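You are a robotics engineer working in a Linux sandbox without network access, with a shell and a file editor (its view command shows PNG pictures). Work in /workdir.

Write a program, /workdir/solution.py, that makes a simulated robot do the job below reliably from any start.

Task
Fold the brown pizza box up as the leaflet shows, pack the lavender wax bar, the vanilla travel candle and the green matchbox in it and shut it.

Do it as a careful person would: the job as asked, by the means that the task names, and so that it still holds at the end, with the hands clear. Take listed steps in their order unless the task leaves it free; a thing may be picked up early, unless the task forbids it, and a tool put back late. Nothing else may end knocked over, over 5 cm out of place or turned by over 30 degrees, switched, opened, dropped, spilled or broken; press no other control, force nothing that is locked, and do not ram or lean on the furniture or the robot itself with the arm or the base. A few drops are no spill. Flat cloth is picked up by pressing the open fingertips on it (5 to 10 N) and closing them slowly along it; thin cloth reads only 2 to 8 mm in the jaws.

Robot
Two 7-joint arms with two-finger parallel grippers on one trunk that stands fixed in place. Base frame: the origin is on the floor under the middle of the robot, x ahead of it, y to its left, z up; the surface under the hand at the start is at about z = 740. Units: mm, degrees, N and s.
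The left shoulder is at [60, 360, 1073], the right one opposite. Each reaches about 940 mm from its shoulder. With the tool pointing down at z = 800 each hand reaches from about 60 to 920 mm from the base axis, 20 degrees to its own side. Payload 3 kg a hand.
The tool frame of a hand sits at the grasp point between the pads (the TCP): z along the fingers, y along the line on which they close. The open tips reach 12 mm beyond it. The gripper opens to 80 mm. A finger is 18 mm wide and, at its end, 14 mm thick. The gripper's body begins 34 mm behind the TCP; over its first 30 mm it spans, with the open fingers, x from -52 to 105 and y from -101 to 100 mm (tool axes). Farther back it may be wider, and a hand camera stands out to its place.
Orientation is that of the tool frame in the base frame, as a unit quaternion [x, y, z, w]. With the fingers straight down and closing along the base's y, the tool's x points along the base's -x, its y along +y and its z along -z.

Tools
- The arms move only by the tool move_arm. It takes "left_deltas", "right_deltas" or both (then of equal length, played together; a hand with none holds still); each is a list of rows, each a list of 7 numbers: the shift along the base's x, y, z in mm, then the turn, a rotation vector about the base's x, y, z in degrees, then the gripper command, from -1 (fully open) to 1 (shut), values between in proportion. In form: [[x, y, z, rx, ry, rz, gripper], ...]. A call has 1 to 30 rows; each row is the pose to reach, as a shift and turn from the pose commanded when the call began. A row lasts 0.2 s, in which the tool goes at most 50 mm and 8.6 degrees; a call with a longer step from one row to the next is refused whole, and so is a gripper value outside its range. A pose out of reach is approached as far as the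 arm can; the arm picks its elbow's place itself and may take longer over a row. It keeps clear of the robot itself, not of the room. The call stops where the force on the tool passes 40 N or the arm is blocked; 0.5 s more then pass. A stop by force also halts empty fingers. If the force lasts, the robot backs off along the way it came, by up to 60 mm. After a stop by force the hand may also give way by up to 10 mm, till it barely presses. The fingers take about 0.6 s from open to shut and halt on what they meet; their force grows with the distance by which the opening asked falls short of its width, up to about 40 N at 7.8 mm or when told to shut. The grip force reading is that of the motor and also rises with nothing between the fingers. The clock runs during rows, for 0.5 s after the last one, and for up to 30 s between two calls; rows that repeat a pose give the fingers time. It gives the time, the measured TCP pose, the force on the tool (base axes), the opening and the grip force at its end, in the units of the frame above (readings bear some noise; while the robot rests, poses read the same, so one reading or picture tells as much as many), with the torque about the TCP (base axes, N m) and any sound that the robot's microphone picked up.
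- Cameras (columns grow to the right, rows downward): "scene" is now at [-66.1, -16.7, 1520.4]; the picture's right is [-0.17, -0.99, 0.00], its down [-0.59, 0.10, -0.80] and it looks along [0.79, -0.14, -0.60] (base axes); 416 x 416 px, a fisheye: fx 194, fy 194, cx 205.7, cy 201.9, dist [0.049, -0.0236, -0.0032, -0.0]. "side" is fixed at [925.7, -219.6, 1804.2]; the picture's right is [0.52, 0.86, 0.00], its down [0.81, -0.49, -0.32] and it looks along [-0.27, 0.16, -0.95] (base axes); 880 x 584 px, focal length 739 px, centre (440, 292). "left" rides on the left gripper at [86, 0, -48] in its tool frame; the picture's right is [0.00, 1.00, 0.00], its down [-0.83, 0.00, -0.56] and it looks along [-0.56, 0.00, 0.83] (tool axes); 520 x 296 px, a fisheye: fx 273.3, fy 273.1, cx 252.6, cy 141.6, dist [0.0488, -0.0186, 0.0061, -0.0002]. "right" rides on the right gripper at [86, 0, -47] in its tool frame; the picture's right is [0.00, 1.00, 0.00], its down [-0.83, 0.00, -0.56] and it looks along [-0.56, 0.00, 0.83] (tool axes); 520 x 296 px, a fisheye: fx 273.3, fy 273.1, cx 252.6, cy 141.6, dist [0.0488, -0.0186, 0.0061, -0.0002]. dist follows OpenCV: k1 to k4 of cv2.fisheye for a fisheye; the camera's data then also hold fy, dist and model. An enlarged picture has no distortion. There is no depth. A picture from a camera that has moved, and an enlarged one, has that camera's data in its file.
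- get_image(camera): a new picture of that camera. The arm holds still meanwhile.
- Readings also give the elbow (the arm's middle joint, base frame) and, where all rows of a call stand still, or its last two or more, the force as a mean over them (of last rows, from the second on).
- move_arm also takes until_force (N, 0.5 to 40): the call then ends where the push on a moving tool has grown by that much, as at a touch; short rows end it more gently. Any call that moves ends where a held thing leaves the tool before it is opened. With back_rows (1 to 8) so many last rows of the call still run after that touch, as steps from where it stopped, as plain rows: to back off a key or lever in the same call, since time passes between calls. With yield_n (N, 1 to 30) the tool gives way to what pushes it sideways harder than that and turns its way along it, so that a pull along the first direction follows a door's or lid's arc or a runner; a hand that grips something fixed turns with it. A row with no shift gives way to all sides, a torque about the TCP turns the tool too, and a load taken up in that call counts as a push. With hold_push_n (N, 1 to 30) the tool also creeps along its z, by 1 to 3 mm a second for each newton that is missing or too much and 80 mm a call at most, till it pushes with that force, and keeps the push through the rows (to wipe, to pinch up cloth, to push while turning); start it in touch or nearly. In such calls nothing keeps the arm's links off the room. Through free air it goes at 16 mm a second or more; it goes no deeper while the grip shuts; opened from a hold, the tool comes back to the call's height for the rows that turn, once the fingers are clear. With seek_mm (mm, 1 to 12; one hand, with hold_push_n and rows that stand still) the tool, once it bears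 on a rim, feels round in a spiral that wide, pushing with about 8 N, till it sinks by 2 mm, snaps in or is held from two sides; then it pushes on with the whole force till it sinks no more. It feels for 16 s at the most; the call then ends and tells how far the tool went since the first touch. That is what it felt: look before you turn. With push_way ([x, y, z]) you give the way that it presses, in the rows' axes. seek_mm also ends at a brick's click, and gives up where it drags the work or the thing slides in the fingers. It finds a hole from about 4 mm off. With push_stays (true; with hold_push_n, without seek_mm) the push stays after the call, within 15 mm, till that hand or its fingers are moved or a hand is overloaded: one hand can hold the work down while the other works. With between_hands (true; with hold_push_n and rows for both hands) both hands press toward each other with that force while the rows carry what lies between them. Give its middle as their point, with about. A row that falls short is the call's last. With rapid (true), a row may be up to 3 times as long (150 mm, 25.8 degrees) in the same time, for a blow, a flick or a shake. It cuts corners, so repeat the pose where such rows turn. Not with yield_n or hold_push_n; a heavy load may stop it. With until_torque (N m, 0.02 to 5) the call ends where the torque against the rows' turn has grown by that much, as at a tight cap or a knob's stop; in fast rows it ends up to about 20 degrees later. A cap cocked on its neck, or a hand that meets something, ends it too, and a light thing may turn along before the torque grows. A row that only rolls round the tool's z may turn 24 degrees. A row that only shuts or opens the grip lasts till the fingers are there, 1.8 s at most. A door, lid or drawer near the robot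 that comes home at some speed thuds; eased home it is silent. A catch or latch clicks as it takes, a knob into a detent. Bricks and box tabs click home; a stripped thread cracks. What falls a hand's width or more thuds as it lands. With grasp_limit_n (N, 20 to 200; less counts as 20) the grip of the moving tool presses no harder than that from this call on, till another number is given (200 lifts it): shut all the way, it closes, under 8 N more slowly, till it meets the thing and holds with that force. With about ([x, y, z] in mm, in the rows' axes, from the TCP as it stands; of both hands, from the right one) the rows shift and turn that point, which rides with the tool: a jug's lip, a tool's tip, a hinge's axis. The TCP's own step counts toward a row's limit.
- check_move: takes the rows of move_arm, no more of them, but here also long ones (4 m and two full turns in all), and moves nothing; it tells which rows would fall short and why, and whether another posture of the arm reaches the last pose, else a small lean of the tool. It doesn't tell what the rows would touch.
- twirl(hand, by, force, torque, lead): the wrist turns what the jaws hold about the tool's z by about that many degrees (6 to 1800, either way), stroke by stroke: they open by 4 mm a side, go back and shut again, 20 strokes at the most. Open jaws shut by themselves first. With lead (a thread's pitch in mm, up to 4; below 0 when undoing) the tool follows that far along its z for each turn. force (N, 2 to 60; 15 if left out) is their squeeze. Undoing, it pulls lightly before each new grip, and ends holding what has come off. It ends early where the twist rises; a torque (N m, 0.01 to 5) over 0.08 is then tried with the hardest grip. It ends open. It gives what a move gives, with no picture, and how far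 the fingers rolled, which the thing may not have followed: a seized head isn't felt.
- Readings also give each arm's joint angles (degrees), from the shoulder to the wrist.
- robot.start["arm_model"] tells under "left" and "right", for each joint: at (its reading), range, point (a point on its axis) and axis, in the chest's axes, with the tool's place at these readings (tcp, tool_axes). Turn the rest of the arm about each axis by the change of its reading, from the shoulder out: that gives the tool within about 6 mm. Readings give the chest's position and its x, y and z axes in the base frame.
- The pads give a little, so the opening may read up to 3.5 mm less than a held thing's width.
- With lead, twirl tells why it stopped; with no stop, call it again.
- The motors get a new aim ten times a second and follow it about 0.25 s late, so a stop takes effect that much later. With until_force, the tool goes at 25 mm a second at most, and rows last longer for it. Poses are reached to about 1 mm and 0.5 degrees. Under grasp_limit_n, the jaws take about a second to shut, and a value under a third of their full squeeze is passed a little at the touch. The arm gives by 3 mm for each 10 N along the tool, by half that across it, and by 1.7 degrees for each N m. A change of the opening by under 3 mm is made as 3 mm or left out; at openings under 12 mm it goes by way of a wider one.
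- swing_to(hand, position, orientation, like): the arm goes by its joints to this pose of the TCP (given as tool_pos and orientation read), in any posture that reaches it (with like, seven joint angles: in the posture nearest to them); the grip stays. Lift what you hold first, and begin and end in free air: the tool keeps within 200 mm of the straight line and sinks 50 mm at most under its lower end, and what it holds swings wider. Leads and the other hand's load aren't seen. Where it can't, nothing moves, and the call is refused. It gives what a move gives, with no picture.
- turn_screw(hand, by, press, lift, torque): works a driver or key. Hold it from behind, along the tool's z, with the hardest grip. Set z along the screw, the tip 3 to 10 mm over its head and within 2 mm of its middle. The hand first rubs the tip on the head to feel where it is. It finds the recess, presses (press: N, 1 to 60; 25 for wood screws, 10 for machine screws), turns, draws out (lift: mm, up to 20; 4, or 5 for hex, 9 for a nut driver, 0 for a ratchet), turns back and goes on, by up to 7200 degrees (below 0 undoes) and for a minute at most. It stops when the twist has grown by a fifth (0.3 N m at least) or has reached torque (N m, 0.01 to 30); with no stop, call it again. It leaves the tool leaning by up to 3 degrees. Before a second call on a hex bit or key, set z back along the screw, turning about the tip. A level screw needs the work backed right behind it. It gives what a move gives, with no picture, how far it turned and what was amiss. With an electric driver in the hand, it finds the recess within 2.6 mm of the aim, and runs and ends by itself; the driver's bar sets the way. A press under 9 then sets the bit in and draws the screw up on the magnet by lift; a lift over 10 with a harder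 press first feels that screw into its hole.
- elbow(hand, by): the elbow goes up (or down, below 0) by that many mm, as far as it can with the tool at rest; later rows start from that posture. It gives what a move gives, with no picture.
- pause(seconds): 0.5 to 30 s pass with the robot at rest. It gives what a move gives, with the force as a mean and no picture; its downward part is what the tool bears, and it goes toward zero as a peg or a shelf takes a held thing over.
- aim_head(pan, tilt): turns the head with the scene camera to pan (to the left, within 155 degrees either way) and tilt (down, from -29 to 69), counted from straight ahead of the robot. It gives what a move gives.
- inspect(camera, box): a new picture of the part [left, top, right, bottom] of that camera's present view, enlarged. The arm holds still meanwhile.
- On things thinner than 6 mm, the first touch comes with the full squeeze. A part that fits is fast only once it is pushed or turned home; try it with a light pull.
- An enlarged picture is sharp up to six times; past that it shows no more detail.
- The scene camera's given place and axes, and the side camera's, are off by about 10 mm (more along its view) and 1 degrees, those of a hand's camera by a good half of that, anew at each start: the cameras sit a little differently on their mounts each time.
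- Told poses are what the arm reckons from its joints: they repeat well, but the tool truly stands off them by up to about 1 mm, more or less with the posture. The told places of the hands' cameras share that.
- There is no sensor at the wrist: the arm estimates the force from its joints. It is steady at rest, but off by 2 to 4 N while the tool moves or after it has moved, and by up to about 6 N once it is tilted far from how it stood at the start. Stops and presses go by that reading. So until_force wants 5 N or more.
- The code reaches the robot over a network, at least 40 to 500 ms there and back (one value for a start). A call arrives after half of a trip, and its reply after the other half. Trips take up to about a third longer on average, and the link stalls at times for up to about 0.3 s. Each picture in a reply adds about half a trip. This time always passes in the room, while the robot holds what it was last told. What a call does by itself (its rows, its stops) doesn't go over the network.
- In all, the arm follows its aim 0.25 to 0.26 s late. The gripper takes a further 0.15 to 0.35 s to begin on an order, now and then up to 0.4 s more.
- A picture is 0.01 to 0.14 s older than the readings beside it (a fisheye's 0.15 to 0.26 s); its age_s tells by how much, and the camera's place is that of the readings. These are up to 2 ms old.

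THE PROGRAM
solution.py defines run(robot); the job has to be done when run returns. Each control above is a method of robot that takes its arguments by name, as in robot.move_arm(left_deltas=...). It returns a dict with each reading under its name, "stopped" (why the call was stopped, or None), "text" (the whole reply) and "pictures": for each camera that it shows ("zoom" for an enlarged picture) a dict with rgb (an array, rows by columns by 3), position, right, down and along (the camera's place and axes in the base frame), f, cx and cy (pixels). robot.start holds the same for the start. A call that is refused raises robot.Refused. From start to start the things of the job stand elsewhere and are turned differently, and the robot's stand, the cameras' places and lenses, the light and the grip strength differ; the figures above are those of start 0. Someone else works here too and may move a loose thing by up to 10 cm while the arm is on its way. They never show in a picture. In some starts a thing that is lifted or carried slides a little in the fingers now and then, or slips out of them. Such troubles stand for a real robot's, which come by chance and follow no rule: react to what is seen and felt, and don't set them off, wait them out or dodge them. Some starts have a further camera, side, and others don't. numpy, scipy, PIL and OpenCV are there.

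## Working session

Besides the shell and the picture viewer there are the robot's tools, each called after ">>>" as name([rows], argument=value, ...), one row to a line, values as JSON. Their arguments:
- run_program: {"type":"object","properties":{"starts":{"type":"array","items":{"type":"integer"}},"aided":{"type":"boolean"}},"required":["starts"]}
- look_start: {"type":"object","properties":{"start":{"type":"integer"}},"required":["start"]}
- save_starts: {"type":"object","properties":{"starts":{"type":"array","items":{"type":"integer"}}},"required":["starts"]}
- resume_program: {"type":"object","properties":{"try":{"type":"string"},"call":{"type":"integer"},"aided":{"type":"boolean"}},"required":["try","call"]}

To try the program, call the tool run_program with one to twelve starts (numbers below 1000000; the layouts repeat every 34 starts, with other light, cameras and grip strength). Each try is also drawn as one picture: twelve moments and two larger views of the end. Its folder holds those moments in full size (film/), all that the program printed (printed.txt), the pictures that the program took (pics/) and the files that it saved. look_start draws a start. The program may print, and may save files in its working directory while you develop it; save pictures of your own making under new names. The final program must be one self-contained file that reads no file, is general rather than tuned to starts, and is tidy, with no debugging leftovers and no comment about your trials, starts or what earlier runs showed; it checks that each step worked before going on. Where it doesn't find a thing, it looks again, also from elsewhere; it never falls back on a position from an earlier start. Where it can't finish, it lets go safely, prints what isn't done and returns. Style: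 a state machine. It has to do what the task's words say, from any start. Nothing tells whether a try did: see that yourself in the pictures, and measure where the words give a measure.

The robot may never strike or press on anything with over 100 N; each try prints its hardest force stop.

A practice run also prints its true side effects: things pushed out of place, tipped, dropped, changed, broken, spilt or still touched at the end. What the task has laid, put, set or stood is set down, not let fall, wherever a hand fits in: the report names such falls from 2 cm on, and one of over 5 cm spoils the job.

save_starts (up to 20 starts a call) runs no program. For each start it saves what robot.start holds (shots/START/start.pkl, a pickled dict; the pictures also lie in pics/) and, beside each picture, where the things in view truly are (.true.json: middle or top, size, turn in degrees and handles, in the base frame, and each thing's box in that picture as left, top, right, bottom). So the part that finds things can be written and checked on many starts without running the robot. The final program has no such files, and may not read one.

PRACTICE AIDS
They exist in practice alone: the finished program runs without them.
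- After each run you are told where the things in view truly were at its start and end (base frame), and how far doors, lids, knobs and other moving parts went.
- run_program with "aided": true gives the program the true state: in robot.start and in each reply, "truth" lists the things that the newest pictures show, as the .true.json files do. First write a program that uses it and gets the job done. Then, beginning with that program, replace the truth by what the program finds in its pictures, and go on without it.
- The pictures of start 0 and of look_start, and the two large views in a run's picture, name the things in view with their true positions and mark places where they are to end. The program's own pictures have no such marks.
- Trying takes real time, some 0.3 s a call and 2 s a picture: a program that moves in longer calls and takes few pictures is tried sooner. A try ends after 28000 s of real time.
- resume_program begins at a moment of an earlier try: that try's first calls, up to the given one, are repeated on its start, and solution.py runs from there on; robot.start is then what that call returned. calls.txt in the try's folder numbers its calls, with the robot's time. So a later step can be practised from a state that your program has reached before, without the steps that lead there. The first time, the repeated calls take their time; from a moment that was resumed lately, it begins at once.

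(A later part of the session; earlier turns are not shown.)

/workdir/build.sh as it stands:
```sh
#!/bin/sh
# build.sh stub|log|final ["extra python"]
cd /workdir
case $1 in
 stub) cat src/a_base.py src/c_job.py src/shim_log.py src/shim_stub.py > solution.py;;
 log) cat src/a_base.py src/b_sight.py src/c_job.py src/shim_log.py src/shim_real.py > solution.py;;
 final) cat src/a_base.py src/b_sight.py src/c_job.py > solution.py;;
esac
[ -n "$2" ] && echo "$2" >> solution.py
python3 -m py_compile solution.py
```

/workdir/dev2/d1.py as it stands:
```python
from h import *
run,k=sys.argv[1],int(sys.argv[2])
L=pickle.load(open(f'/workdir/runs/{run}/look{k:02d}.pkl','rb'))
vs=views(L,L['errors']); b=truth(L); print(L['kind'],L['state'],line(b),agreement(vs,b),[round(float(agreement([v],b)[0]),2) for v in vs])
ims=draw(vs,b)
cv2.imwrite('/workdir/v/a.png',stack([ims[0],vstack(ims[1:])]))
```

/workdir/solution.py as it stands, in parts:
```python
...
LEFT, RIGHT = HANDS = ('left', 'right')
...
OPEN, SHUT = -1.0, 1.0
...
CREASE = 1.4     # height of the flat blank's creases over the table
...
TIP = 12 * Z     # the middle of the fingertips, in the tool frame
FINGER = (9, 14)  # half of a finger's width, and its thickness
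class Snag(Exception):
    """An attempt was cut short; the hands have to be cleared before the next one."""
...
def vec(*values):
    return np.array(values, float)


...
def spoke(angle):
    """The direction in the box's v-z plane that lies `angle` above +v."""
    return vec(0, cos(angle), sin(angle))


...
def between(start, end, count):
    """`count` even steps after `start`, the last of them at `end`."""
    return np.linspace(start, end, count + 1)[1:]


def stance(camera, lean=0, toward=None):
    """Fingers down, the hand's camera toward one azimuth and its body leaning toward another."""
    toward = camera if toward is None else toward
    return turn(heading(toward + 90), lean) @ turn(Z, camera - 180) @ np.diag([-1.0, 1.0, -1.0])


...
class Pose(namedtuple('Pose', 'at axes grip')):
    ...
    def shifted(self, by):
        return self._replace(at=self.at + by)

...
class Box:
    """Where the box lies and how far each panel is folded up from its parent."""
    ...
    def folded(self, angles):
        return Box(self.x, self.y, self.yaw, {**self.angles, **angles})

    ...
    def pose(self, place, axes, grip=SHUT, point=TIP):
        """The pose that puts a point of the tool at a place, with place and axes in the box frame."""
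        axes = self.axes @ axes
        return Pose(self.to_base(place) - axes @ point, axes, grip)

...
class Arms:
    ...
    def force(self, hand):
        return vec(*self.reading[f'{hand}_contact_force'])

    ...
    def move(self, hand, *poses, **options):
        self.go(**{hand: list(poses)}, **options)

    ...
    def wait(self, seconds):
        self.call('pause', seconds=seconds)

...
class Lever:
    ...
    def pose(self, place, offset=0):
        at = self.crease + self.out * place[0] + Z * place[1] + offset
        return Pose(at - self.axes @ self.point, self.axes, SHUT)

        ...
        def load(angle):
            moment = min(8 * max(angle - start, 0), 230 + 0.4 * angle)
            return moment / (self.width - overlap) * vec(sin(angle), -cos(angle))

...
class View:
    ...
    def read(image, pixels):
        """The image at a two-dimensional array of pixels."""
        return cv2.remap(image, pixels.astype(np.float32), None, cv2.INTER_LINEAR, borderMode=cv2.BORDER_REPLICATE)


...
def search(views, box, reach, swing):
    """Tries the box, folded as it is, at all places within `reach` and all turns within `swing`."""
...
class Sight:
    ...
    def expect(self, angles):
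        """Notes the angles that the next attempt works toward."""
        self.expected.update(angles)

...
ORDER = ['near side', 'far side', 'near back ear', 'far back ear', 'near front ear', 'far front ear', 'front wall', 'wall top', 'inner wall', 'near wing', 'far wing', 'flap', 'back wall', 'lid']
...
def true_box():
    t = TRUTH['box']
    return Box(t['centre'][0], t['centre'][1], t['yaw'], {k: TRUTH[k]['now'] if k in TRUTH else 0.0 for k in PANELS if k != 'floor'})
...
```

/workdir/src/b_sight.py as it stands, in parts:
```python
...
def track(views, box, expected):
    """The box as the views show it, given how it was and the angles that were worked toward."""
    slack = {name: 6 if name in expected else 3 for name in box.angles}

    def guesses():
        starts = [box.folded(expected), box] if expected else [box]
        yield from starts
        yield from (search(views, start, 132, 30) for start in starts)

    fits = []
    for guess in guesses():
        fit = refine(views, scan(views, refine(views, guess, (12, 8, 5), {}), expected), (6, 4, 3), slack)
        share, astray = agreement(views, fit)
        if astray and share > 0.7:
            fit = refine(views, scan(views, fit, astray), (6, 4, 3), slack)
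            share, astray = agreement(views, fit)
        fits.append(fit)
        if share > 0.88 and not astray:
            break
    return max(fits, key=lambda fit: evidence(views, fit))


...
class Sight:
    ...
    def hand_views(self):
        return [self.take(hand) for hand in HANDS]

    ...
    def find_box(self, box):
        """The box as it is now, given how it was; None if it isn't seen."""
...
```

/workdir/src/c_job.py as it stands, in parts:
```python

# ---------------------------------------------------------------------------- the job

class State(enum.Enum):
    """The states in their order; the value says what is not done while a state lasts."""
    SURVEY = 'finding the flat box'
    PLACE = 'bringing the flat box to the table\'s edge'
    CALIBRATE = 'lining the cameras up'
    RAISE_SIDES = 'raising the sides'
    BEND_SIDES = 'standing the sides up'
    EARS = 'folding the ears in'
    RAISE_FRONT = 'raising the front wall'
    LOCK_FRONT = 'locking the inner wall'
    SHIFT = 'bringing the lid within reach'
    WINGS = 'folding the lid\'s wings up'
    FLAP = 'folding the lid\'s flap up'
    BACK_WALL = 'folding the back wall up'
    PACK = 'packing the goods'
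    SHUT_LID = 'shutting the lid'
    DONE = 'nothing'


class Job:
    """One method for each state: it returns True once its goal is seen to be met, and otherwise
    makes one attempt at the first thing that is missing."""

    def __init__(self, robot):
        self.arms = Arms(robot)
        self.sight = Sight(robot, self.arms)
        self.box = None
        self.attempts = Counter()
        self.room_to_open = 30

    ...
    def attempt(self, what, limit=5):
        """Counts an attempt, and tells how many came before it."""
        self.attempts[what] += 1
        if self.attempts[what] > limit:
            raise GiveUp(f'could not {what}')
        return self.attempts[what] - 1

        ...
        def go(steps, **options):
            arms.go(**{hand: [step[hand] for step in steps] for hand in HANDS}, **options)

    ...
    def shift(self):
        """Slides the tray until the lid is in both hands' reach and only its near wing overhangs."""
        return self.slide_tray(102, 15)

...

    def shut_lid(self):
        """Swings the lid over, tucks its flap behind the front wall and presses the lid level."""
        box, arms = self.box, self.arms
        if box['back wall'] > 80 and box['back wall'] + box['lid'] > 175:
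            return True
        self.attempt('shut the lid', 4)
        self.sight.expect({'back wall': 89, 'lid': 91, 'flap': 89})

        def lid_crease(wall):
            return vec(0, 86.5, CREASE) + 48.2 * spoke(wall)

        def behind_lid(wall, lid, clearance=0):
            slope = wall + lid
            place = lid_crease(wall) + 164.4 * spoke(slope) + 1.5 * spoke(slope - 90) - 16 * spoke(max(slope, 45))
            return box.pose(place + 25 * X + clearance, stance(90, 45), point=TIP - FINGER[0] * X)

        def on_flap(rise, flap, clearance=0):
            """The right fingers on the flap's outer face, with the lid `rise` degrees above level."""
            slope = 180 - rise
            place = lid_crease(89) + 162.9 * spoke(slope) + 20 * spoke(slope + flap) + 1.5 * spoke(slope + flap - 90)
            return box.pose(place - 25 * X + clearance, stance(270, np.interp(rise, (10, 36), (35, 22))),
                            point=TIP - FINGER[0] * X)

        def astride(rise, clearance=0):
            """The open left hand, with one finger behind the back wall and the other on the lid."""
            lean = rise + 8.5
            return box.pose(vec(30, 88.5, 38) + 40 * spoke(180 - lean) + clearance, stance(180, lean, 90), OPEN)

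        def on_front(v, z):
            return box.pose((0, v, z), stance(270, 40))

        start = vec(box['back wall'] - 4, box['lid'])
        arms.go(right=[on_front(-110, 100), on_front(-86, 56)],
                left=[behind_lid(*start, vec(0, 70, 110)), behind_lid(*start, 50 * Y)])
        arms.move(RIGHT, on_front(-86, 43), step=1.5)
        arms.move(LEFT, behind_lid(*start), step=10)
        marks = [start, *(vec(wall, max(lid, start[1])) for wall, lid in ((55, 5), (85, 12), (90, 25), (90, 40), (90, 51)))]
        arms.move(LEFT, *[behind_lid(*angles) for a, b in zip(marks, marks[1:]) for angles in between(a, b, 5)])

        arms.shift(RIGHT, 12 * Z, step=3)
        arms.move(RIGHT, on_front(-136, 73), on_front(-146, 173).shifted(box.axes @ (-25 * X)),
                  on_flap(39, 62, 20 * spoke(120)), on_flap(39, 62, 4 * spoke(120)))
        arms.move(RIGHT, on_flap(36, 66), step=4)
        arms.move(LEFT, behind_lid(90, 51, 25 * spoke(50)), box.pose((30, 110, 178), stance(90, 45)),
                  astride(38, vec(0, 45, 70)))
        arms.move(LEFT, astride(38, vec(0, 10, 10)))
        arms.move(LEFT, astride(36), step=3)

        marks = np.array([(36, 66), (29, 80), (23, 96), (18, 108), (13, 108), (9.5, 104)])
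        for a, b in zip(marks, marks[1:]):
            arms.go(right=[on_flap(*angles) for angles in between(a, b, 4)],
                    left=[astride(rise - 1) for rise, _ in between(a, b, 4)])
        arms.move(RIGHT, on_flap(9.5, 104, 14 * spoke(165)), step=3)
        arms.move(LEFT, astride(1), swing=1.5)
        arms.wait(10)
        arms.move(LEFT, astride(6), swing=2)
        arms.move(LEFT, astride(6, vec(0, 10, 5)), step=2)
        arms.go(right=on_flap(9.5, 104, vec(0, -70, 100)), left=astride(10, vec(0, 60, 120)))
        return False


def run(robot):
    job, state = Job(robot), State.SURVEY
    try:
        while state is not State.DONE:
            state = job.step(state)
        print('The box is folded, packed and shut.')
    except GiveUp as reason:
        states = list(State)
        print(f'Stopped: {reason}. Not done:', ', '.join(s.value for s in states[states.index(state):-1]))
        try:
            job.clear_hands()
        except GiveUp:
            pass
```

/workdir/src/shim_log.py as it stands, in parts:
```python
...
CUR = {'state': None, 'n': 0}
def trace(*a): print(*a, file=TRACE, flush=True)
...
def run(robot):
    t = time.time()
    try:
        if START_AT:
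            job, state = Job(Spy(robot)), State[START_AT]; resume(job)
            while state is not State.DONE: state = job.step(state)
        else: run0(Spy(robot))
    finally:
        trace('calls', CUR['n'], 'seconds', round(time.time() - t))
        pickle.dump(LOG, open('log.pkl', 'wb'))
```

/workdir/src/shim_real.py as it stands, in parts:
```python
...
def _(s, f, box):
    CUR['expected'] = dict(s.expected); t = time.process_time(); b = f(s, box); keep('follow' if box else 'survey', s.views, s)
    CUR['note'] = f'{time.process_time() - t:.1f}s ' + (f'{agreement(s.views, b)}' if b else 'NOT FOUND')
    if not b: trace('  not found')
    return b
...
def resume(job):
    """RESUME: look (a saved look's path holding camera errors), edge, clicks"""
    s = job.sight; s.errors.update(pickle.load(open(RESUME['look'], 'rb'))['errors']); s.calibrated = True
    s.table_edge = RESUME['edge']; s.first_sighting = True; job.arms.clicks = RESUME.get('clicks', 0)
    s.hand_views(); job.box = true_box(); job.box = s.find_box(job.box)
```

```bash
cd /workdir; free -m; dmesg 2>/dev/null | tail -3; cat /sys/fs/cgroup/memory.max /sys/fs/cgroup/memory.events /sys/fs/cgroup/memory.peak 2>/dev/null; df -h /workdir | tail -1; python3 tools_log.py 071:21 587 612 left,right,box,"back wall",lid,flap | cut -c1-220; echo;  python3 tools_log.py 071:22 572 598 left,right,box,"back wall",lid,flap | cut -c1-220
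```

```text
               total        used        free      shared  buff/cache   available
Mem:            3984         366        3007          13         840        3617
Swap:              0           0           0
/dev/vda        252G  4.3G   77G   6% /
587 shut_lid:1370 l 23.2,314.7,92.2 F 0,-0,4 w0 r 0.4,-85.7,57.1 F -3,0,2 w0 |0,0,1 y0 t0 |35? |-0 |60  
588 shut_lid:1372 l 23.0,314.8,92.6 F 0,-0,3 w0 r 1.7,-86.0,50.6 F -7,-1,17 w0 |0,0,1 y0 t0 |35? |-0 |60  
589 shut_lid:1373 l 22.9,264.4,92.6 F 2,0,3 w0 r 1.9,-86.9,49.9 F -4,-2,15 w0 |0,0,1 y0 t0 |35? |-0 |60  
590 shut_lid:1375 l 25.4,-20.9,138.6 F 1,0,4 w0 r 2.1,-86.9,49.8 F -4,-2,15 w0 |0,0,1 y0 t0 |35? |50 |60  
591 shut_lid:1377 l 25.6,-20.8,138.4 F 2,-0,4 w0 r 0.7,-85.9,55.7 F -3,-2,0 w0 |0,0,1 y0 t0 |35? |50 |60  
592 shut_lid:1378 l 25.5,-21.1,138.6 F 1,-0,4 w0 r -24.0,-68.2,146.6 F -1,0,0 w0 |0,-1,1 y0 t0 |35? |50 |60  
593 shut_lid:1380 l 25.5,-21.5,138.3 F 1,-1,3 w0 r -24.0,-71.2,134.7 F -1,-1,2 w0 |0,-1,1 y0 t0 |35? |52 |70  
594 shut_lid:1381 l 29.4,106.1,137.2 F 1,0,3 w80 r -23.8,-71.1,134.1 F -1,-1,2 w0 |0,-1,1 y0 t0 |90 |53 |70  
595 shut_lid:1383 l 29.5,71.4,77.5 F 2,-0,4 w80 r -23.8,-71.2,134.0 F -0,-0,1 w0 |1,-1,1 y0 t0 |90 |53 |70  
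596 shut_lid:1384 l 30.1,59.4,66.1 F 2,0,4 w80 r -23.8,-71.0,134.4 F -1,-0,1 w0 |1,-1,1 y0 t0 |90 |53 |70  
597 shut_lid:1388 l 30.4,56.8,62.8 F 0,2,4 w80 r -23.6,-76.9,111.3 F -1,-2,2 w0 |1,0,1 y0 t0 |88 |62 |77  
598 shut_lid:1388 l 30.3,54.8,59.9 F 2,3,4 w80 r -24.1,-78.4,90.7 F -3,-2,0 w0 |1,1,1 y-1 t0 |89 |68 |88  
599 shut_lid:1388 l 30.1,53.4,55.9 F 3,3,5 w80 r -23.7,-77.8,76.4 F -1,-3,3 w0 |1,1,1 y-1 t0 |88 |75 |93  
600 shut_lid:1388 l 30.4,52.8,54.1 F -0,4,7 w80 r -24.0,-80.0,61.9 F -2,-3,2 w0 |0,2,1 y-2 t0 |88 |78 |92  
601 shut_lid:1388 l 30.6,51.5,55.9 F -0,3,14 w80 r -24.2,-82.0,52.1 F -2,-4,2 w0 |0,2,1 y-2 t0 |90 |76 |95  
602 shut_lid:1390 l 30.7,51.4,55.9 F -0,3,14 w80 r -24.2,-93.8,56.0 F -1,-1,1 w0 |1,2,1 y-2 t0 |90 |76 |95  
603 shut_lid:1391 l 32.7,50.4,60.1 F -5,8,28 w80 r -24.4,-93.8,56.2 F -1,-1,1 w0 |2,0,1 y-2 t0 |91 |76 |95  
604 shut_lid:1392 l 33.7,49.8,60.0 F -2,6,27 w80 r -24.3,-93.8,56.2 F -1,-1,1 w0 |3,-1,1 y-2 t0 |90 |76 |94  
605 shut_lid:1393 l 33.2,50.2,57.3 F 3,1,17 w80 r -24.1,-93.8,56.0 F -1,-1,1 w0 |3,-1,1 y-2 t0 |89 |77 |92  
606 shut_lid:1394 l 30.3,57.5,56.5 F 2,-5,9 w80 r -24.1,-94.0,55.9 F -1,-1,1 w0 |2,-1,1 y-2 t0 |86 |80 |88  
607 shut_lid:1395 l 29.0,110.7,170.9 F 2,-1,2 w80 r -23.9,-151.2,151.7 F -2,-0,1 w0 |2,-1,1 y-2 t0 |86 |80 |88  
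608 clear_ha:919 l 29.2,123.6,218.8 F 2,-1,1 w80 r -23.1,-173.8,220.8 F -1,-1,1 w0 |2,-1,1 y-2 t0 |86 |80 |88  
609 raise_el:297 l 29.2,123.8,218.7 F 2,0,1 w80 r -23.6,-173.5,221.0 F -1,0,1 w0 |2,-1,1 y-2 t0 |86 |80 |88  
610 raise_el:297 l 29.2,123.8,218.7 F 2,0,1 w80 r -23.6,-173.5,221.0 F -1,0,1 w0 |2,-1,1 y-2 t0 |86 |80 |88  
611 clear_ha:922 l 0.5,250.9,268.2 F 2,-1,1 w80 r 0.2,-189.9,268.7 F 2,-0,1 w80 |2,-1,1 y-2 t0 |86 |80 |88  

573 shut_lid:1370 l 23.6,314.6,90.7 F -1,1,3 w0 r 0.3,-86.5,56.5 F 0,-1,2 w0 |0,0,1 y0 t0 |35? |-1 |61  
574 shut_lid:1372 l 22.5,314.9,90.8 F -1,1,1 w0 r 0.9,-86.7,50.5 F -5,-3,17 w0 |0,0,1 y0 t0 |35? |-1 |61  
575 shut_lid:1373 l 22.9,264.8,90.7 F 1,0,0 w0 r 1.1,-86.8,50.4 F -5,-3,17 w0 |0,0,1 y0 t0 |35? |-1 |61  
576 shut_lid:1375 l 24.7,-21.8,137.2 F -0,0,2 w0 r 1.7,-86.8,50.2 F -3,-3,16 w0 |0,0,1 y0 t0 |35? |52 |61  
577 shut_lid:1377 l 24.9,-21.6,137.1 F 0,0,2 w0 r 0.7,-86.5,55.3 F 3,-0,0 w0 |0,0,1 y0 t0 |35? |52 |61  
578 shut_lid:1378 l 24.9,-21.3,137.1 F -1,-1,1 w0 r -24.2,-68.8,146.8 F -1,-1,1 w0 |0,0,1 y0 t0 |35? |52 |61  
579 shut_lid:1380 l 25.0,-21.9,136.9 F -0,-1,0 w0 r -24.6,-71.9,134.2 F 1,-1,4 w0 |0,0,1 y0 t0 |35? |52 |69  
580 shut_lid:1381 l 28.7,105.1,135.8 F -0,1,1 w80 r -24.8,-71.6,134.4 F -0,-1,4 w0 |0,0,1 y0 t0 |90 |52 |72  
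581 shut_lid:1383 l 29.2,70.7,76.4 F -0,-1,0 w80 r -24.2,-71.8,134.0 F 0,-1,2 w0 |0,1,1 y0 t0 |89 |51 |74  
582 shut_lid:1384 l 29.5,60.2,65.7 F -0,3,1 w80 r -24.4,-71.5,133.9 F 1,-3,-0 w0 |0,1,1 y0 t0 |90 |52 |70  
583 shut_lid:1388 l 29.5,56.4,61.2 F 1,3,1 w80 r -24.7,-77.8,111.2 F 1,-2,2 w0 |0,1,1 y0 t0 |90 |61 |75  
584 shut_lid:1388 l 30.1,54.6,58.1 F -0,2,1 w80 r -24.2,-78.9,91.0 F 0,-3,3 w0 |1,1,1 y-1 t0 |90 |68 |88  
585 shut_lid:1388 l 29.8,53.3,54.6 F 1,5,0 w80 r -24.9,-79.0,76.0 F 0,-3,2 w0 |-1,1,1 y-2 t0 |87 |77 |92  
586 shut_lid:1388 l 29.5,51.3,51.2 F 1,4,0 w80 r -24.6,-80.3,61.5 F -0,-3,2 w0 |-3,0,1 y-3 t0 |86 |83 |92  
587 shut_lid:1388 l 29.3,50.6,49.8 F -0,2,3 w80 r -24.6,-81.7,53.5 F 0,-1,7 w0 |-4,0,1 y-4 t0 |87 |86 |91  
588 shut_lid:1390 l 29.3,50.6,49.7 F 0,1,3 w80 r -24.6,-94.4,55.6 F -0,-1,-0 w0 |-4,0,1 y-4 t0 |87 |86 |91  
589 shut_lid:1391 l 29.6,48.7,44.9 F 2,0,4 w80 r -24.6,-94.5,55.6 F -0,-0,0 w0 |-3,-1,1 y-4 t0 |87 |92 |87  
590 shut_lid:1392 l 29.7,48.8,44.2 F 1,-0,3 w80 r -24.6,-94.5,55.7 F -0,-0,0 w0 |-4,-1,1 y-4 t0 |87 |93 |87  
591 shut_lid:1393 l 29.6,49.6,46.9 F 1,1,2 w80 r -24.5,-94.4,55.7 F -0,-0,0 w0 |-4,-1,1 y-4 t0 |87 |93 |87  
592 shut_lid:1394 l 29.1,59.6,51.8 F 1,0,1 w80 r -24.5,-94.5,55.6 F -0,-0,0 w0 |-4,-1,1 y-4 t0 |87 |93 |87  
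593 shut_lid:1395 l 28.7,110.4,170.0 F 1,0,1 w80 r -23.7,-151.5,151.4 F 0,1,2 w0 |-4,-1,1 y-4 t0 |87 |93 |87  
594 clear_ha:919 l 28.5,122.7,218.0 F 2,3,-0 w80 r -23.9,-174.7,220.7 F -1,-1,1 w0 |-4,-1,1 y-4 t0 |87 |93 |87  
595 raise_el:297 l 28.5,122.6,217.8 F 1,3,0 w80 r -24.1,-174.2,220.5 F -1,-1,2 w0 |-4,-1,1 y-4 t0 |87 |93 |87  
596 raise_el:297 l 28.5,122.6,217.9 F 1,3,0 w80 r -24.1,-174.2,220.6 F -1,-1,2 w0 |-4,-1,1 y-4 t0 |87 |93 |87  
597 clear_ha:922 l -0.7,249.5,267.5 F -0,1,1 w80 r 0.2,-190.0,268.6 F 1,1,-0 w80 |-4,-1,1 y-4 t0 |87 |93 |87  
```

View /workdir/runs/071_start21/film.png

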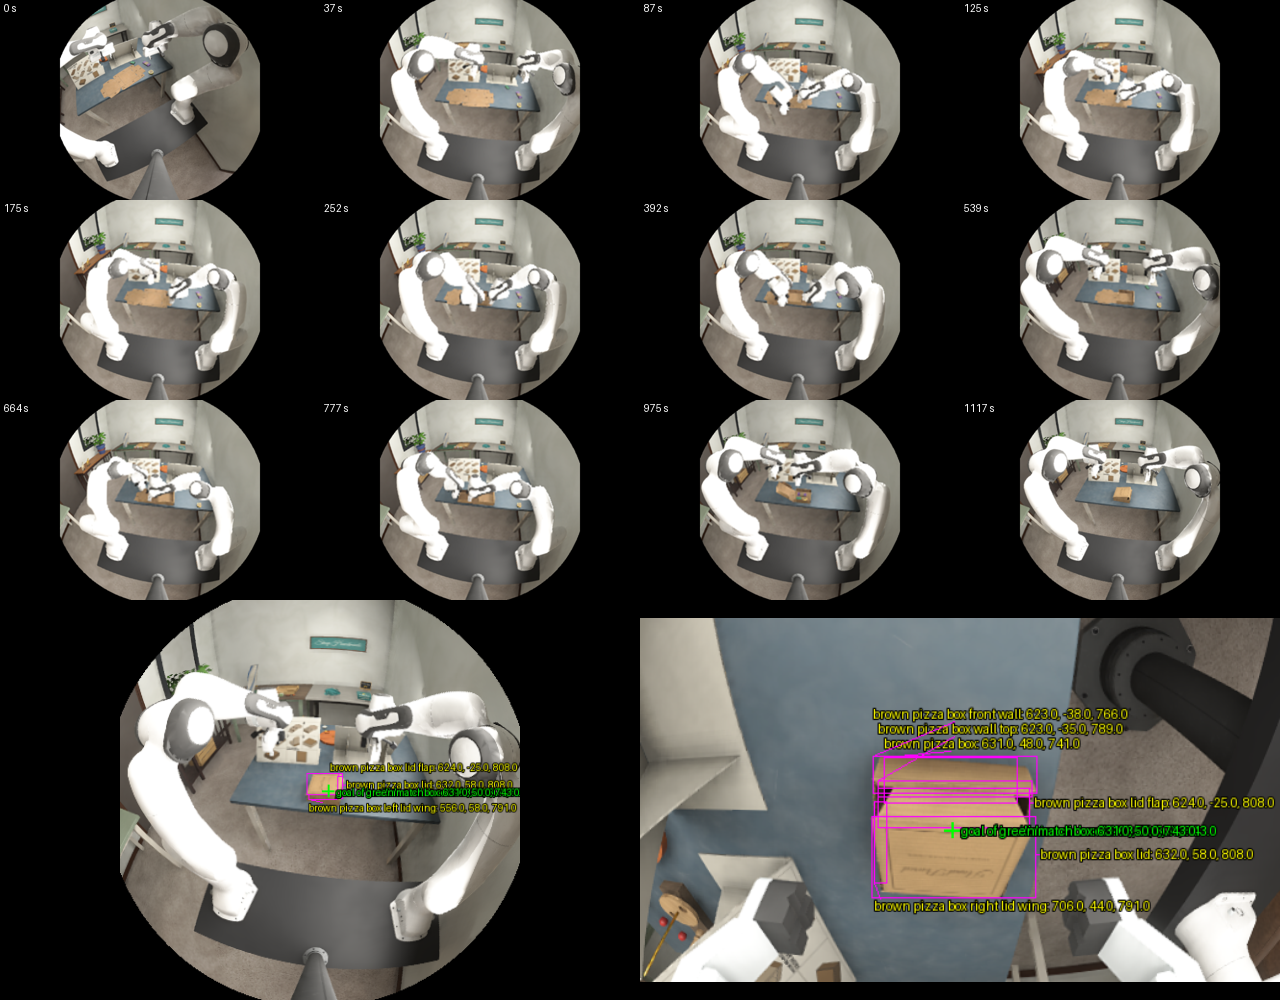

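```bash
cd /workdir; sed -n '/STOP 565/,$p' runs/071_start26/trace.txt | grep -v ' true ' | cut -c1-170; python3 tools_log.py 071:26 559 592 right,green | cut -c1-160; echo; python3 tools_log.py 071:42 538 548 right,lavender | cut -c1-160;  python3 tools_log.py 071:44 531 540 right,lavender | cut -c1-160; grep -h STOP runs/071_start40/trace.txt | cut -c1-150
```

```text
  STOP 565 [('pack', 1274), ('carry', 1323)] stopped in row 8 (right hand): the held thing left the tool; the commanded pose is now the measured one
573 PACK seen 566.2 50.1 1.0 | 91 90 86 89 88 90 91 92 90 100 95 60 33 2 0.1s (np.float64(0.97443500545386), [])
   packed lavender ([594.7, 59.1], 91.0, 0.97) ([595.0, 62.0, 752.0], -89.0, 0)
   packed vanilla  ([530.7, 26.1], 0.0, 0.95) ([530.0, 28.0, 754.0], -17.0, 0)
   goods green ma ([524.7, -176.9], 116.0, 0.78) ([524.0, -178.0, 748.0], 115.0, 0)
   close green ma ([523.2, -177.9], 115.0, 0.97) ([524.0, -178.0, 748.0], 115.0, 0)
591 PACK seen 565.0 50.2 1.2 | 91 90 86 89 88 90 91 91 90 99 96 60 33 2 0.1s (np.float64(0.9753382787893167), [])
   packed lavender ([593.5, 58.7], 91.0, 0.96) ([594.0, 62.0, 752.0], -89.0, 0)
   packed vanilla  ([530.5, 29.7], 0.0, 0.93) ([530.0, 28.0, 754.0], -17.0, 0)
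   packed green ma ([530.5, 86.7], 91.5, 0.9) ([531.0, 88.0, 751.0], 91.0, 0)
619 SHUT_LID seen 564.0 48.9 -2.1 | 90 91 86 89 88 90 89 91 90 99 96 67 86 91 1.3s (np.float64(0.9878162474601254), [])
calls 619 seconds 2055
561 carry:1313 r -49.5,-347.6,110.3 F -2,0,0 w61 |-50,-349,8 y127 t0  
563 carry:1319 r -51.1,-349.5,7.0 F 0,1,-2 w61 |-50,-349,8 y127 t0  
564 carry:1320 r -51.2,-349.5,7.0 F 0,1,-2 w36 |-51,-350,9 y128 t0  
565 carry:1323 r -42.6,-152.3,68.0 F -1,1,-1 w17 |-46,-227,8 y115 t0 stopped in r 
567 clear_ha:915 r -42.7,-152.1,68.1 F -1,1,-1 w27 |-46,-227,8 y115 t0  
568 clear_ha:919 r -42.4,-152.3,218.0 F -0,-1,-1 w27 |-46,-227,8 y115 t0  
569 raise_el:297 r -42.5,-152.4,218.1 F -0,-1,-1 w27 |-46,-227,8 y115 t0  
570 clear_ha:922 r -3.1,-189.7,268.2 F -1,1,-2 w80 |-46,-227,8 y115 t0  
576 carry:1313 r -45.2,-226.4,110.5 F -0,1,1 w61 |-46,-227,8 y115 t0  
578 carry:1319 r -46.2,-226.9,6.7 F -1,-1,-0 w61 |-46,-227,8 y115 t0  
579 carry:1320 r -46.3,-227.3,6.8 F -2,-1,-1 w36 |-47,-227,9 y115 t0  
580 carry:1323 r -33.5,39.7,67.6 F -0,-2,-0 w36 |-34,40,69 y91 t0  
581 carry:1325 r -33.9,39.7,22.5 F -1,-1,1 w36 |-34,40,24 y91 t0  
583 set_down:1336 r -33.4,39.1,9.7 F -1,0,2 w36 |-33,39,12 y91 t0  
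584 carry:1328 r -33.5,39.0,9.7 F -1,0,2 w45 |-34,39,11 y91 t0  
585 carry:1329 r -33.8,39.3,119.9 F -1,1,-2 w45 |-34,39,11 y91 t0  
586 clear_ha:919 r -33.7,39.0,218.3 F -1,2,-3 w45 |-34,39,11 y91 t0  
587 raise_el:297 r -33.8,39.0,218.2 F -1,2,-3 w45 |-34,39,11 y91 t0  
588 clear_ha:922 r -2.9,-189.7,268.2 F -1,-0,0 w80 |-34,39,11 y91 t0  

540 carry:1313 r 153.2,-369.5,109.6 F 0,1,1 w68 |158,-375,9 y-113 t0  
542 carry:1319 r 158.2,-374.3,8.0 F 0,-0,1 w68 |176,-319,9 y-111 t0  
543 carry:1320 r 157.1,-374.9,6.6 F 1,-0,1 w0 |179,-311,9 y-111 t0  
544 clear_ha:919 r 157.2,-374.6,217.8 F 1,0,0 w0 |179,-311,9 y-111 t0  
545 raise_el:297 r 157.3,-374.4,217.9 F 0,0,0 w0 |179,-311,9 y-111 t0  
546 clear_ha:922 r 1.3,-188.7,268.1 F 0,-0,1 w80 |179,-311,9 y-111 t0  
533 carry:1313 r -39.1,-342.1,111.0 F -1,0,-1 w68 |-35,-347,9 y-151 t0  
535 carry:1319 r -36.2,-346.8,8.1 F -1,-1,0 w68 |-44,-365,9 y-143 t0  
536 carry:1320 r -36.4,-346.3,8.1 F -1,-1,0 w0 |-75,-443,9 y-102 t0  
537 clear_ha:919 r -36.2,-346.4,219.6 F 0,-1,-1 w0 |-75,-443,9 y-102 t0  
538 raise_el:297 r -36.2,-346.4,219.3 F -0,-1,-1 w0 |-75,-443,9 y-102 t0  
539 clear_ha:922 r 0.7,-189.2,269.6 F -2,-0,-2 w80 |-75,-443,9 y-102 t0  
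  STOP 374 [('wings', 1203), ('raise_panel', 1014), ('pry', 400)] stopped in row 3 (left hand): the force on the tool passed its limit at 40 N (the re
```

```bash
cd /workdir; python3 - <<'E'
p='src/c_job.py'; s=open(p).read()
a=s.index("    def shut_lid(self):"); b=s.index("def run(robot):")
new='''    def shut_lid(self):
        """Swings the lid over, tucks its flap behind the front wall and presses the lid level."""
        box, arms, lid = self.box, self.arms, LidPoses(self.box)
        rise = 180 - box['back wall'] - box['lid']
        if box['back wall'] > 80 and rise < 5:
            return True
        self.attempt('shut the lid', 6)
        self.sight.expect({'back wall': 87, 'lid': 92, 'flap': 87})
        if rise > 30:
            self.swing_lid_over(lid)
            rise, flap = 36, 66
        else:  # the flap hangs on the front wall
            rise, flap = max(rise, 10), 84
            arms.move(RIGHT, lid.on_flap(rise, flap, vec(0, -70, 100)), lid.on_flap(rise, flap, 14 * spoke(165)))
        arms.move(LEFT, lid.astride(rise + 2, vec(0, 45, 70)), lid.astride(rise + 2, vec(0, 10, 10)))
        arms.move(LEFT, lid.astride(rise + 1), step=3)

        # The flap has to be well past square before its edge comes down to the front wall.
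        rises, flaps = (9.5, 13, 18, 23, 29, 36), (112, 120, 118, 102, 82, 66)
        arms.move(RIGHT, lid.on_flap(rise, flap), lid.on_flap(rise, np.interp(rise, rises, flaps)), step=3)
        for upper, lower in zip(rises[:0:-1], rises[-2::-1]):
            if lower < rise:
                marks = between(min(upper, rise), lower, 4)
                arms.go(right=[lid.on_flap(mark, np.interp(mark, rises, flaps)) for mark in marks],
                        left=[lid.astride(mark - 1) for mark in marks])
        arms.move(RIGHT, lid.on_flap(9.5, 104, 14 * spoke(165)), step=3)
        arms.move(LEFT, lid.astride(4), swing=1.5)
        if arms.force(LEFT)[2] > 16:
            raise Snag('the flap has not gone in')
        arms.move(LEFT, lid.astride(1), swing=1.5)
        arms.wait(10)
        arms.move(LEFT, lid.astride(6), swing=2)
        arms.move(LEFT, lid.astride(6, vec(0, 10, 5)), step=2)
        arms.go(right=lid.on_flap(9.5, 104, vec(0, -70, 100)), left=lid.astride(10, vec(0, 60, 120)))
        return False

    def swing_lid_over(self, lid):
        """The left hand pushes the lid over the held tray; then the right one takes it by the flap."""
        box, arms = self.box, self.arms

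        def on_front(v, z):
            return box.pose((0, v, z), stance(270, 40))

        start = vec(box['back wall'] - 4, box['lid'])
        arms.go(right=[on_front(-110, 100), on_front(-86, 56)],
                left=[lid.behind(*start, vec(0, 70, 110)), lid.behind(*start, 50 * Y)])
        arms.move(RIGHT, on_front(-86, 43), step=1.5)
        arms.move(LEFT, lid.behind(*start), step=10)
        marks = [start, *np.maximum([(55, 5), (85, 12), (90, 25), (90, 40), (90, 51)], np.minimum(start, (90, 51)))]
        arms.move(LEFT, *[lid.behind(*angles) for a, b in zip(marks, marks[1:]) for angles in between(a, b, 5)])
        arms.shift(RIGHT, 12 * Z, step=3)
        arms.move(RIGHT, on_front(-136, 73), on_front(-146, 173).shifted(box.axes @ (-25 * X)),
                  lid.on_flap(39, 62, 20 * spoke(120)), lid.on_flap(39, 62, 4 * spoke(120)))
        arms.move(RIGHT, lid.on_flap(36, 66), step=4)
        arms.move(LEFT, lid.behind(90, 51, 25 * spoke(50)), box.pose((30, 110, 178), stance(90, 45)))


'''
s=s[:a]+new+s[b:]
s=s.replace('''# ---------------------------------------------------------------------------- the job
''','''# ---------------------------------------------------------------------------- the job

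class LidPoses:
    """Poses of the hands on the lid while it is being shut; `rise` is its slope above level."""

    def __init__(self, box):
        self.box = box

    @staticmethod
    def crease(wall):
        return vec(0, 86.5, CREASE) + 48.2 * spoke(wall)

    def behind(self, wall, lid, clearance=0):
        """The left fingers on the lid's outer face, near its end."""
        slope = wall + lid
        place = self.crease(wall) + 164.4 * spoke(slope) + 1.5 * spoke(slope - 90) - 16 * spoke(max(slope, 45))
        return self.box.pose(place + 25 * X + clearance, stance(90, 45), point=TIP - FINGER[0] * X)

    def on_flap(self, rise, flap, clearance=0):
        """The right fingers on the flap's outer face."""
        slope = 180 - rise
        place = self.crease(89) + 162.9 * spoke(slope) + 20 * spoke(slope + flap) + 1.5 * spoke(slope + flap - 90)
        return self.box.pose(place - 25 * X + clearance, stance(270, np.interp(rise, (10, 36), (35, 22))),
                             point=TIP - FINGER[0] * X)

    def astride(self, rise, clearance=0):
        """The open left hand, with one finger behind the back wall and the other on the lid."""
        lean = rise + 8.5
        return self.box.pose(vec(30, 88.5, 38) + 40 * spoke(180 - lean) + clearance, stance(180, lean, 90), OPEN)

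''')
open(p,'w').write(s)
p='src/shim_real.py'; s=open(p).read()
s=s.replace("CUR['expected'] = dict(s.expected); t =","CUR['taken'] = []; CUR['expected'] = dict(s.expected); t =")
s=s.replace('''    """RESUME: look (a saved look's path holding camera errors), edge, clicks"""
    s = job.sight; s.errors.update(pickle.load(open(RESUME['look'], 'rb'))['errors']); s.calibrated = True
''','''    """RESUME: errors, edge, clicks (see resume.py)"""
    s = job.sight; s.errors.update({k: np.array(v) for k, v in RESUME['errors'].items()}); s.calibrated = True
''')
open(p,'w').write(s)
p='src/shim_log.py'; s=open(p).read()
s=s.replace("round(time.time() - t))","round(time.time() - t), 'MB', __import__('resource').getrusage(0).ru_maxrss // 1000)")
open(p,'w').write(s)
E
cat > resume.py <<'E'
# resume.py RUN STATE ["extra python"]  -> builds solution.py for resume_program
import sys,re,subprocess
t=open(f'runs/{sys.argv[1]}/trace.txt').read(); m=re.search(r'edge ([\d.]+) (\{.*\})',t)
x=f"START_AT='{sys.argv[2]}'; RESUME=dict(edge={m[1]}, errors={m[2]}, clicks={0 if sys.argv[2] in ('PLACE','RAISE_SIDES','BEND_SIDES','EARS','RAISE_FRONT','LOCK_FRONT') else 2})\n"+(sys.argv[3] if len(sys.argv)>3 else '')
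subprocess.run(['./build.sh','log',x])
E
python3 resume.py 071_start21 SHUT_LID; tail -2 solution.py | cut -c1-200; sed -n 583,588p runs/071_start21/calls.txt
```

```text
START_AT='SHUT_LID'; RESUME=dict(edge=500.8, errors={'scene': [7.1, -2.3, -2.7, -0.5, -0.3, -0.7], 'left': [-2.2, 3.2, -5.9, -0.4, -0.4, -0.2], 'right': [5.1, 5.1, 1.0, -0.6, 0.2, 0.5]}, clicks=2)

583 977.7 s move_arm
584 978.0 s inspect
585 978.4 s get_image
586 978.9 s get_image
587 981.8 s move_arm
588 984.5 s move_arm
```

>>> resume_program(try="071_start21", call=586, aided=true)

```text
start 21: the program crashed; ended at 983 s after 8 calls; force stops 0; side effects: none; picture: runs/072_start21/film.png
truly, at the start (base frame, mm): brown pizza box middle [641.0, -113.0, 741.0], turned 11.0 degrees; lavender wax bar middle [703.0, -373.0, 749.0], turned 15.0 degrees; brown pizza box inside top [641.0, -111.0, 743.0], turned 11.0 degrees; vanilla travel candle middle [543.0, -348.0, 751.0], turned 96.0 degrees; green matchbox middle [816.0, -238.0, 748.0], turned -147.0 degrees; brown pizza box left front ear middle [559.0, -243.0, 741.0], turned to -0.0 degrees (shut 90.0, open 0.0); brown pizza box back wall middle [620.0, -4.0, 741.0], turned to -0.0 degrees (shut 90.0, open 0.0); brown pizza box lid middle [600.0, 99.0, 741.0], turned to 0.0 degrees (shut 90.0, open 0.0); brown pizza box left back ear middle [516.0, -25.0, 741.0], turned to 0.0 degrees (shut 90.0, open 0.0); brown pizza box left lid wing middle [505.0, 84.0, 741.0], turned to 0.0 degrees (shut 90.0, open 0.0); brown pizza box right back ear middle [723.0, 15.0, 741.0], turned to 0.0 degrees (shut 90.0, open 0.0); brown pizza box right lid wing middle [693.0, 121.0, 741.0], turned to 0.0 degrees (shut 90.0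, open 0.0); brown pizza box left side middle [537.0, -133.0, 741.0], turned to 0.0 degrees (shut 90.0, open 0.0); brown pizza box inner wall middle [673.0, -275.0, 741.0], turned to 0.0 degrees (shut 90.0, open 0.0); brown pizza box wall top middle [667.0, -249.0, 741.0], turned to -0.0 degrees (shut 90.0, open 0.0); brown pizza box lid flap middle [580.0, 198.0, 741.0], turned to 0.0 degrees (shut 90.0, open 0.0)
truly, at the end (base frame, mm): brown pizza box middle [617.0, 50.0, 741.0], turned 0.0 degrees; lavender wax bar middle [647.0, 60.0, 752.0], turned 90.0 degrees; brown pizza box inside top [617.0, 52.0, 743.0], turned 0.0 degrees; vanilla travel candle middle [583.0, 28.0, 754.0], turned 11.0 degrees; green matchbox middle [585.0, 88.0, 751.0], turned -90.0 degrees; brown pizza box lid flap middle [617.0, 309.0, 881.0], turned to 60.5 degrees (shut 90.0, open 0.0); brown pizza box right lid wing middle [692.0, 235.0, 832.0], turned to 95.5 degrees (shut 90.0, open 0.0); brown pizza box lid middle [617.0, 243.0, 815.0], turned to -0.5 degrees (shut 90.0, open 0.0); brown pizza box left lid wing middle [541.0, 235.0, 832.0], turned to 94.0 degrees (shut 90.0, open 0.0); brown pizza box wall top middle [617.0, -34.0, 790.0], turned to 88.0 degrees (shut 90.0, open 0.0); brown pizza box front wall middle [617.0, -37.0, 766.0], turned to 89.4 degrees (shut 90.0, open 0.0); brown pizza box inner wall middle [617.0, -30.0, 766.0], turned to 91.1 degrees (shut 90.0, open 0.0); brown pizza box right front ear middle [670.0, -34.0, 766.0], turned to 89.6 degrees (shut 90.0, open 0.0); brown pizza box left front ear middle [565.0, -34.0, 766.0], turned to 89.6 degrees (shut 90.0, open 0.0); brown pizza box back wall middle [617.0, 156.0, 755.0], turned to 35.0 degrees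 (shut 90.0, open 0.0); brown pizza box right back ear middle [672.0, 133.0, 766.0], turned to 90.4 degrees (shut 90.0, open 0.0)
truly, parts that move: brown pizza box left front ear turns from 90 (shut) to 0 (open) degrees: -0 at the start, -0 to 146.5 on the way, 89.6 at the end; brown pizza box back wall turns from 90 (shut) to 0 (open) degrees: -0 at the start, -0.4 to 81.8 on the way, 35 at the end; brown pizza box lid turns from 90 (shut) to 0 (open) degrees: 0 at the start, -0.5 to 8.7 on the way, -0.5 at the end; brown pizza box left back ear turns from 90 (shut) to 0 (open) degrees: 0 at the start, 0 to 156.7 on the way, 90.6 at the end; brown pizza box left lid wing turns from 90 (shut) to 0 (open) degrees: 0 at the start, 0 to 158.9 on the way, 94 at the end; brown pizza box right back ear turns from 90 (shut) to 0 (open) degrees: 0 at the start, -3.8 to 155.1 on the way, 90.4 at the end; brown pizza box right lid wing turns from 90 (shut) to 0 (open) degrees: 0 at the start, 0 to 161.4 on the way, 95.5 at the end; brown pizza box left side turns from 90 (shut) to 0 (open) degrees: 0 at the start, -0.1 to 129.7 on the way, 89.1 at the end
Traceback (most recent call last):
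  File "solution.py", line 1489, in run
    while state is not State.DONE: state = job.step(state)
                                           ~~~~~~~~^^^^^^^
  File "solution.py", line 1476, in step
    n = CUR['n']; new = step0(self, state)
                        ~~~~~^^^^^^^^^^^^^
  File "solution.py", line 902, in step
    if getattr(self, state.name.lower())():
       ~~~~~~~~~~~~~~~~~~~~~~~~~~~~~~~~~^^
  File "solution.py", line 1370, in shut_lid
    rise = 180 - box['back wall'] - box['lid']
                 ~~~^^^^^^^^^^^^^
TypeError: 'NoneType' object is not subscriptable
```

```bash
cd /workdir; cat runs/072_start21/trace.txt; ls runs/072_start21; cd dev2; python3 d1.py 072_start21 1; grep -n -A3 'get_image\|inspect' ../runs/072_start21/calls.txt | tail -12
```

```text
  not found
calls 8 seconds 8 MB 108
calls.txt
film
film.png
log.pkl
look01.pkl
pics
printed.txt
solution.py
trace.txt
follow None  617.0   49.8  -0.0 |   0   0   0  90  90  90  89  88  91  94  96  60  35  -0 (np.float64(0.6353930761134216), ['near side', 'near back ear', 'near front ear', 'far back ear', 'far front ear']) [0.72, 0.61, 0.56]
--
584:584 978.0 s inspect
585:585 978.4 s get_image
586:586 978.9 s get_image
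587-587 980.1 s aim_head
588-588 981.2 s pause
589:589 981.3 s get_image
590:590 981.5 s get_image
591:591 981.8 s get_image
592:592 982.0 s inspect
593:593 982.2 s get_image
594:594 982.4 s get_image
```

View /workdir/v/a.png

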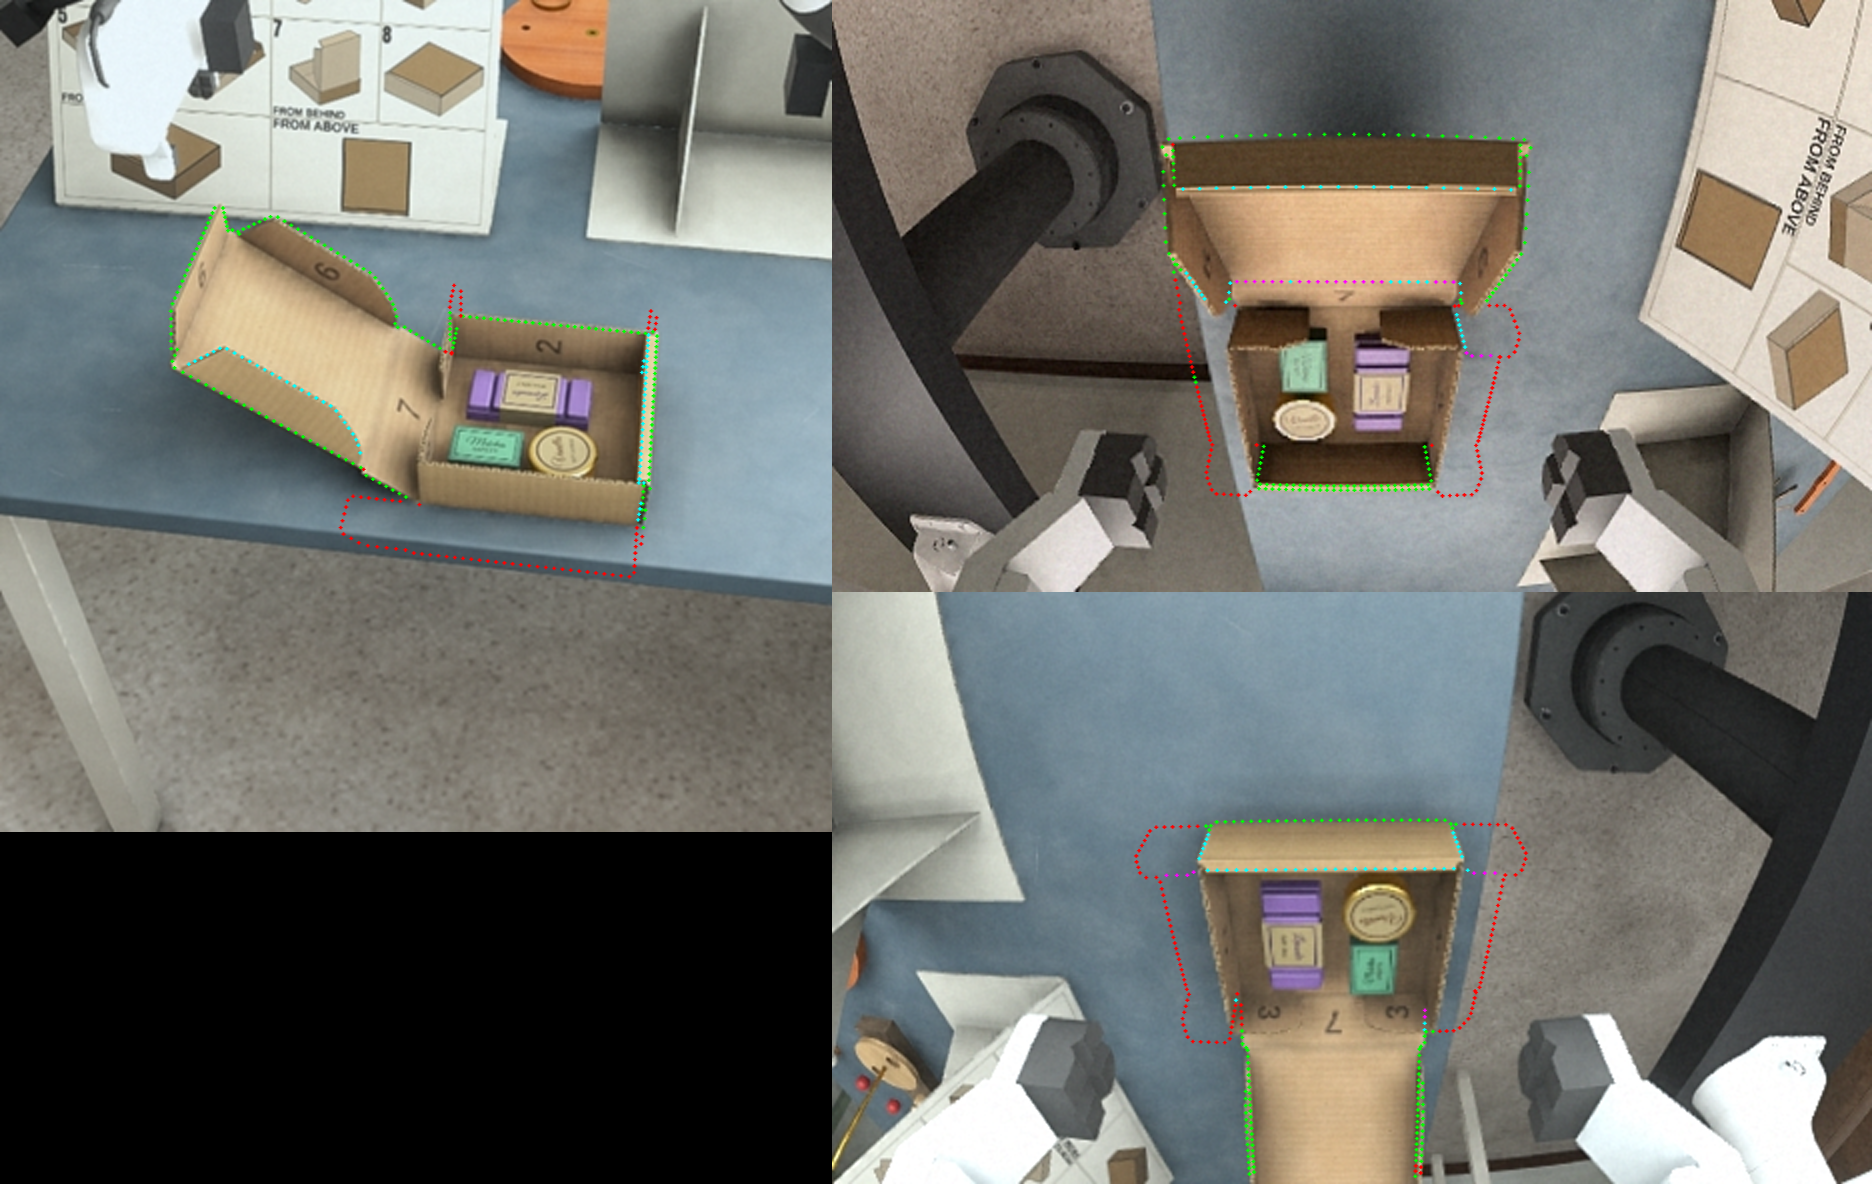

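```bash
cd /workdir; cat > resume.py <<'E'
# resume.py RUN CALL STATE ["extra python"]  -> builds solution.py for resume_program
import sys,re,subprocess
run,call,state=sys.argv[1:4]
t=open(f'runs/{run}/trace.txt').read(); m=re.search(r'edge ([\d.]+) (\{.*\})',t)
seen=[l.split() for l in t.split('\n') if ' seen ' in l and int(l.split()[0])<=int(call)][-1]
x=f"START_AT='{state}'; RESUME=dict(edge={m[1]}, errors={m[2]}, box={[float(v) for v in seen[3:6]+seen[7:21]]}, clicks={0 if state in ('PLACE','RAISE_SIDES','BEND_SIDES','EARS','RAISE_FRONT','LOCK_FRONT') else 2})\n"+(sys.argv[4] if len(sys.argv)>4 else '')
subprocess.run(['./build.sh','log',x])
E
python3 - <<'E'
p='src/shim_real.py'; s=open(p).read()
s=s.replace("s.hand_views(); job.box = true_box(); job.box = s.find_box(job.box)","b = RESUME['box']; job.box = s.find_box(Box(*b[:3]).folded(dict(zip(ORDER, b[3:]))))")
open(p,'w').write(s)
p='src/b_sight.py'; s=open(p).read()
s=s.replace("if astray and share > 0.7:","if astray and share > 0.55:")
open(p,'w').write(s)
E
python3 resume.py 071_start21 586 SHUT_LID
```

```text
(no output)
```

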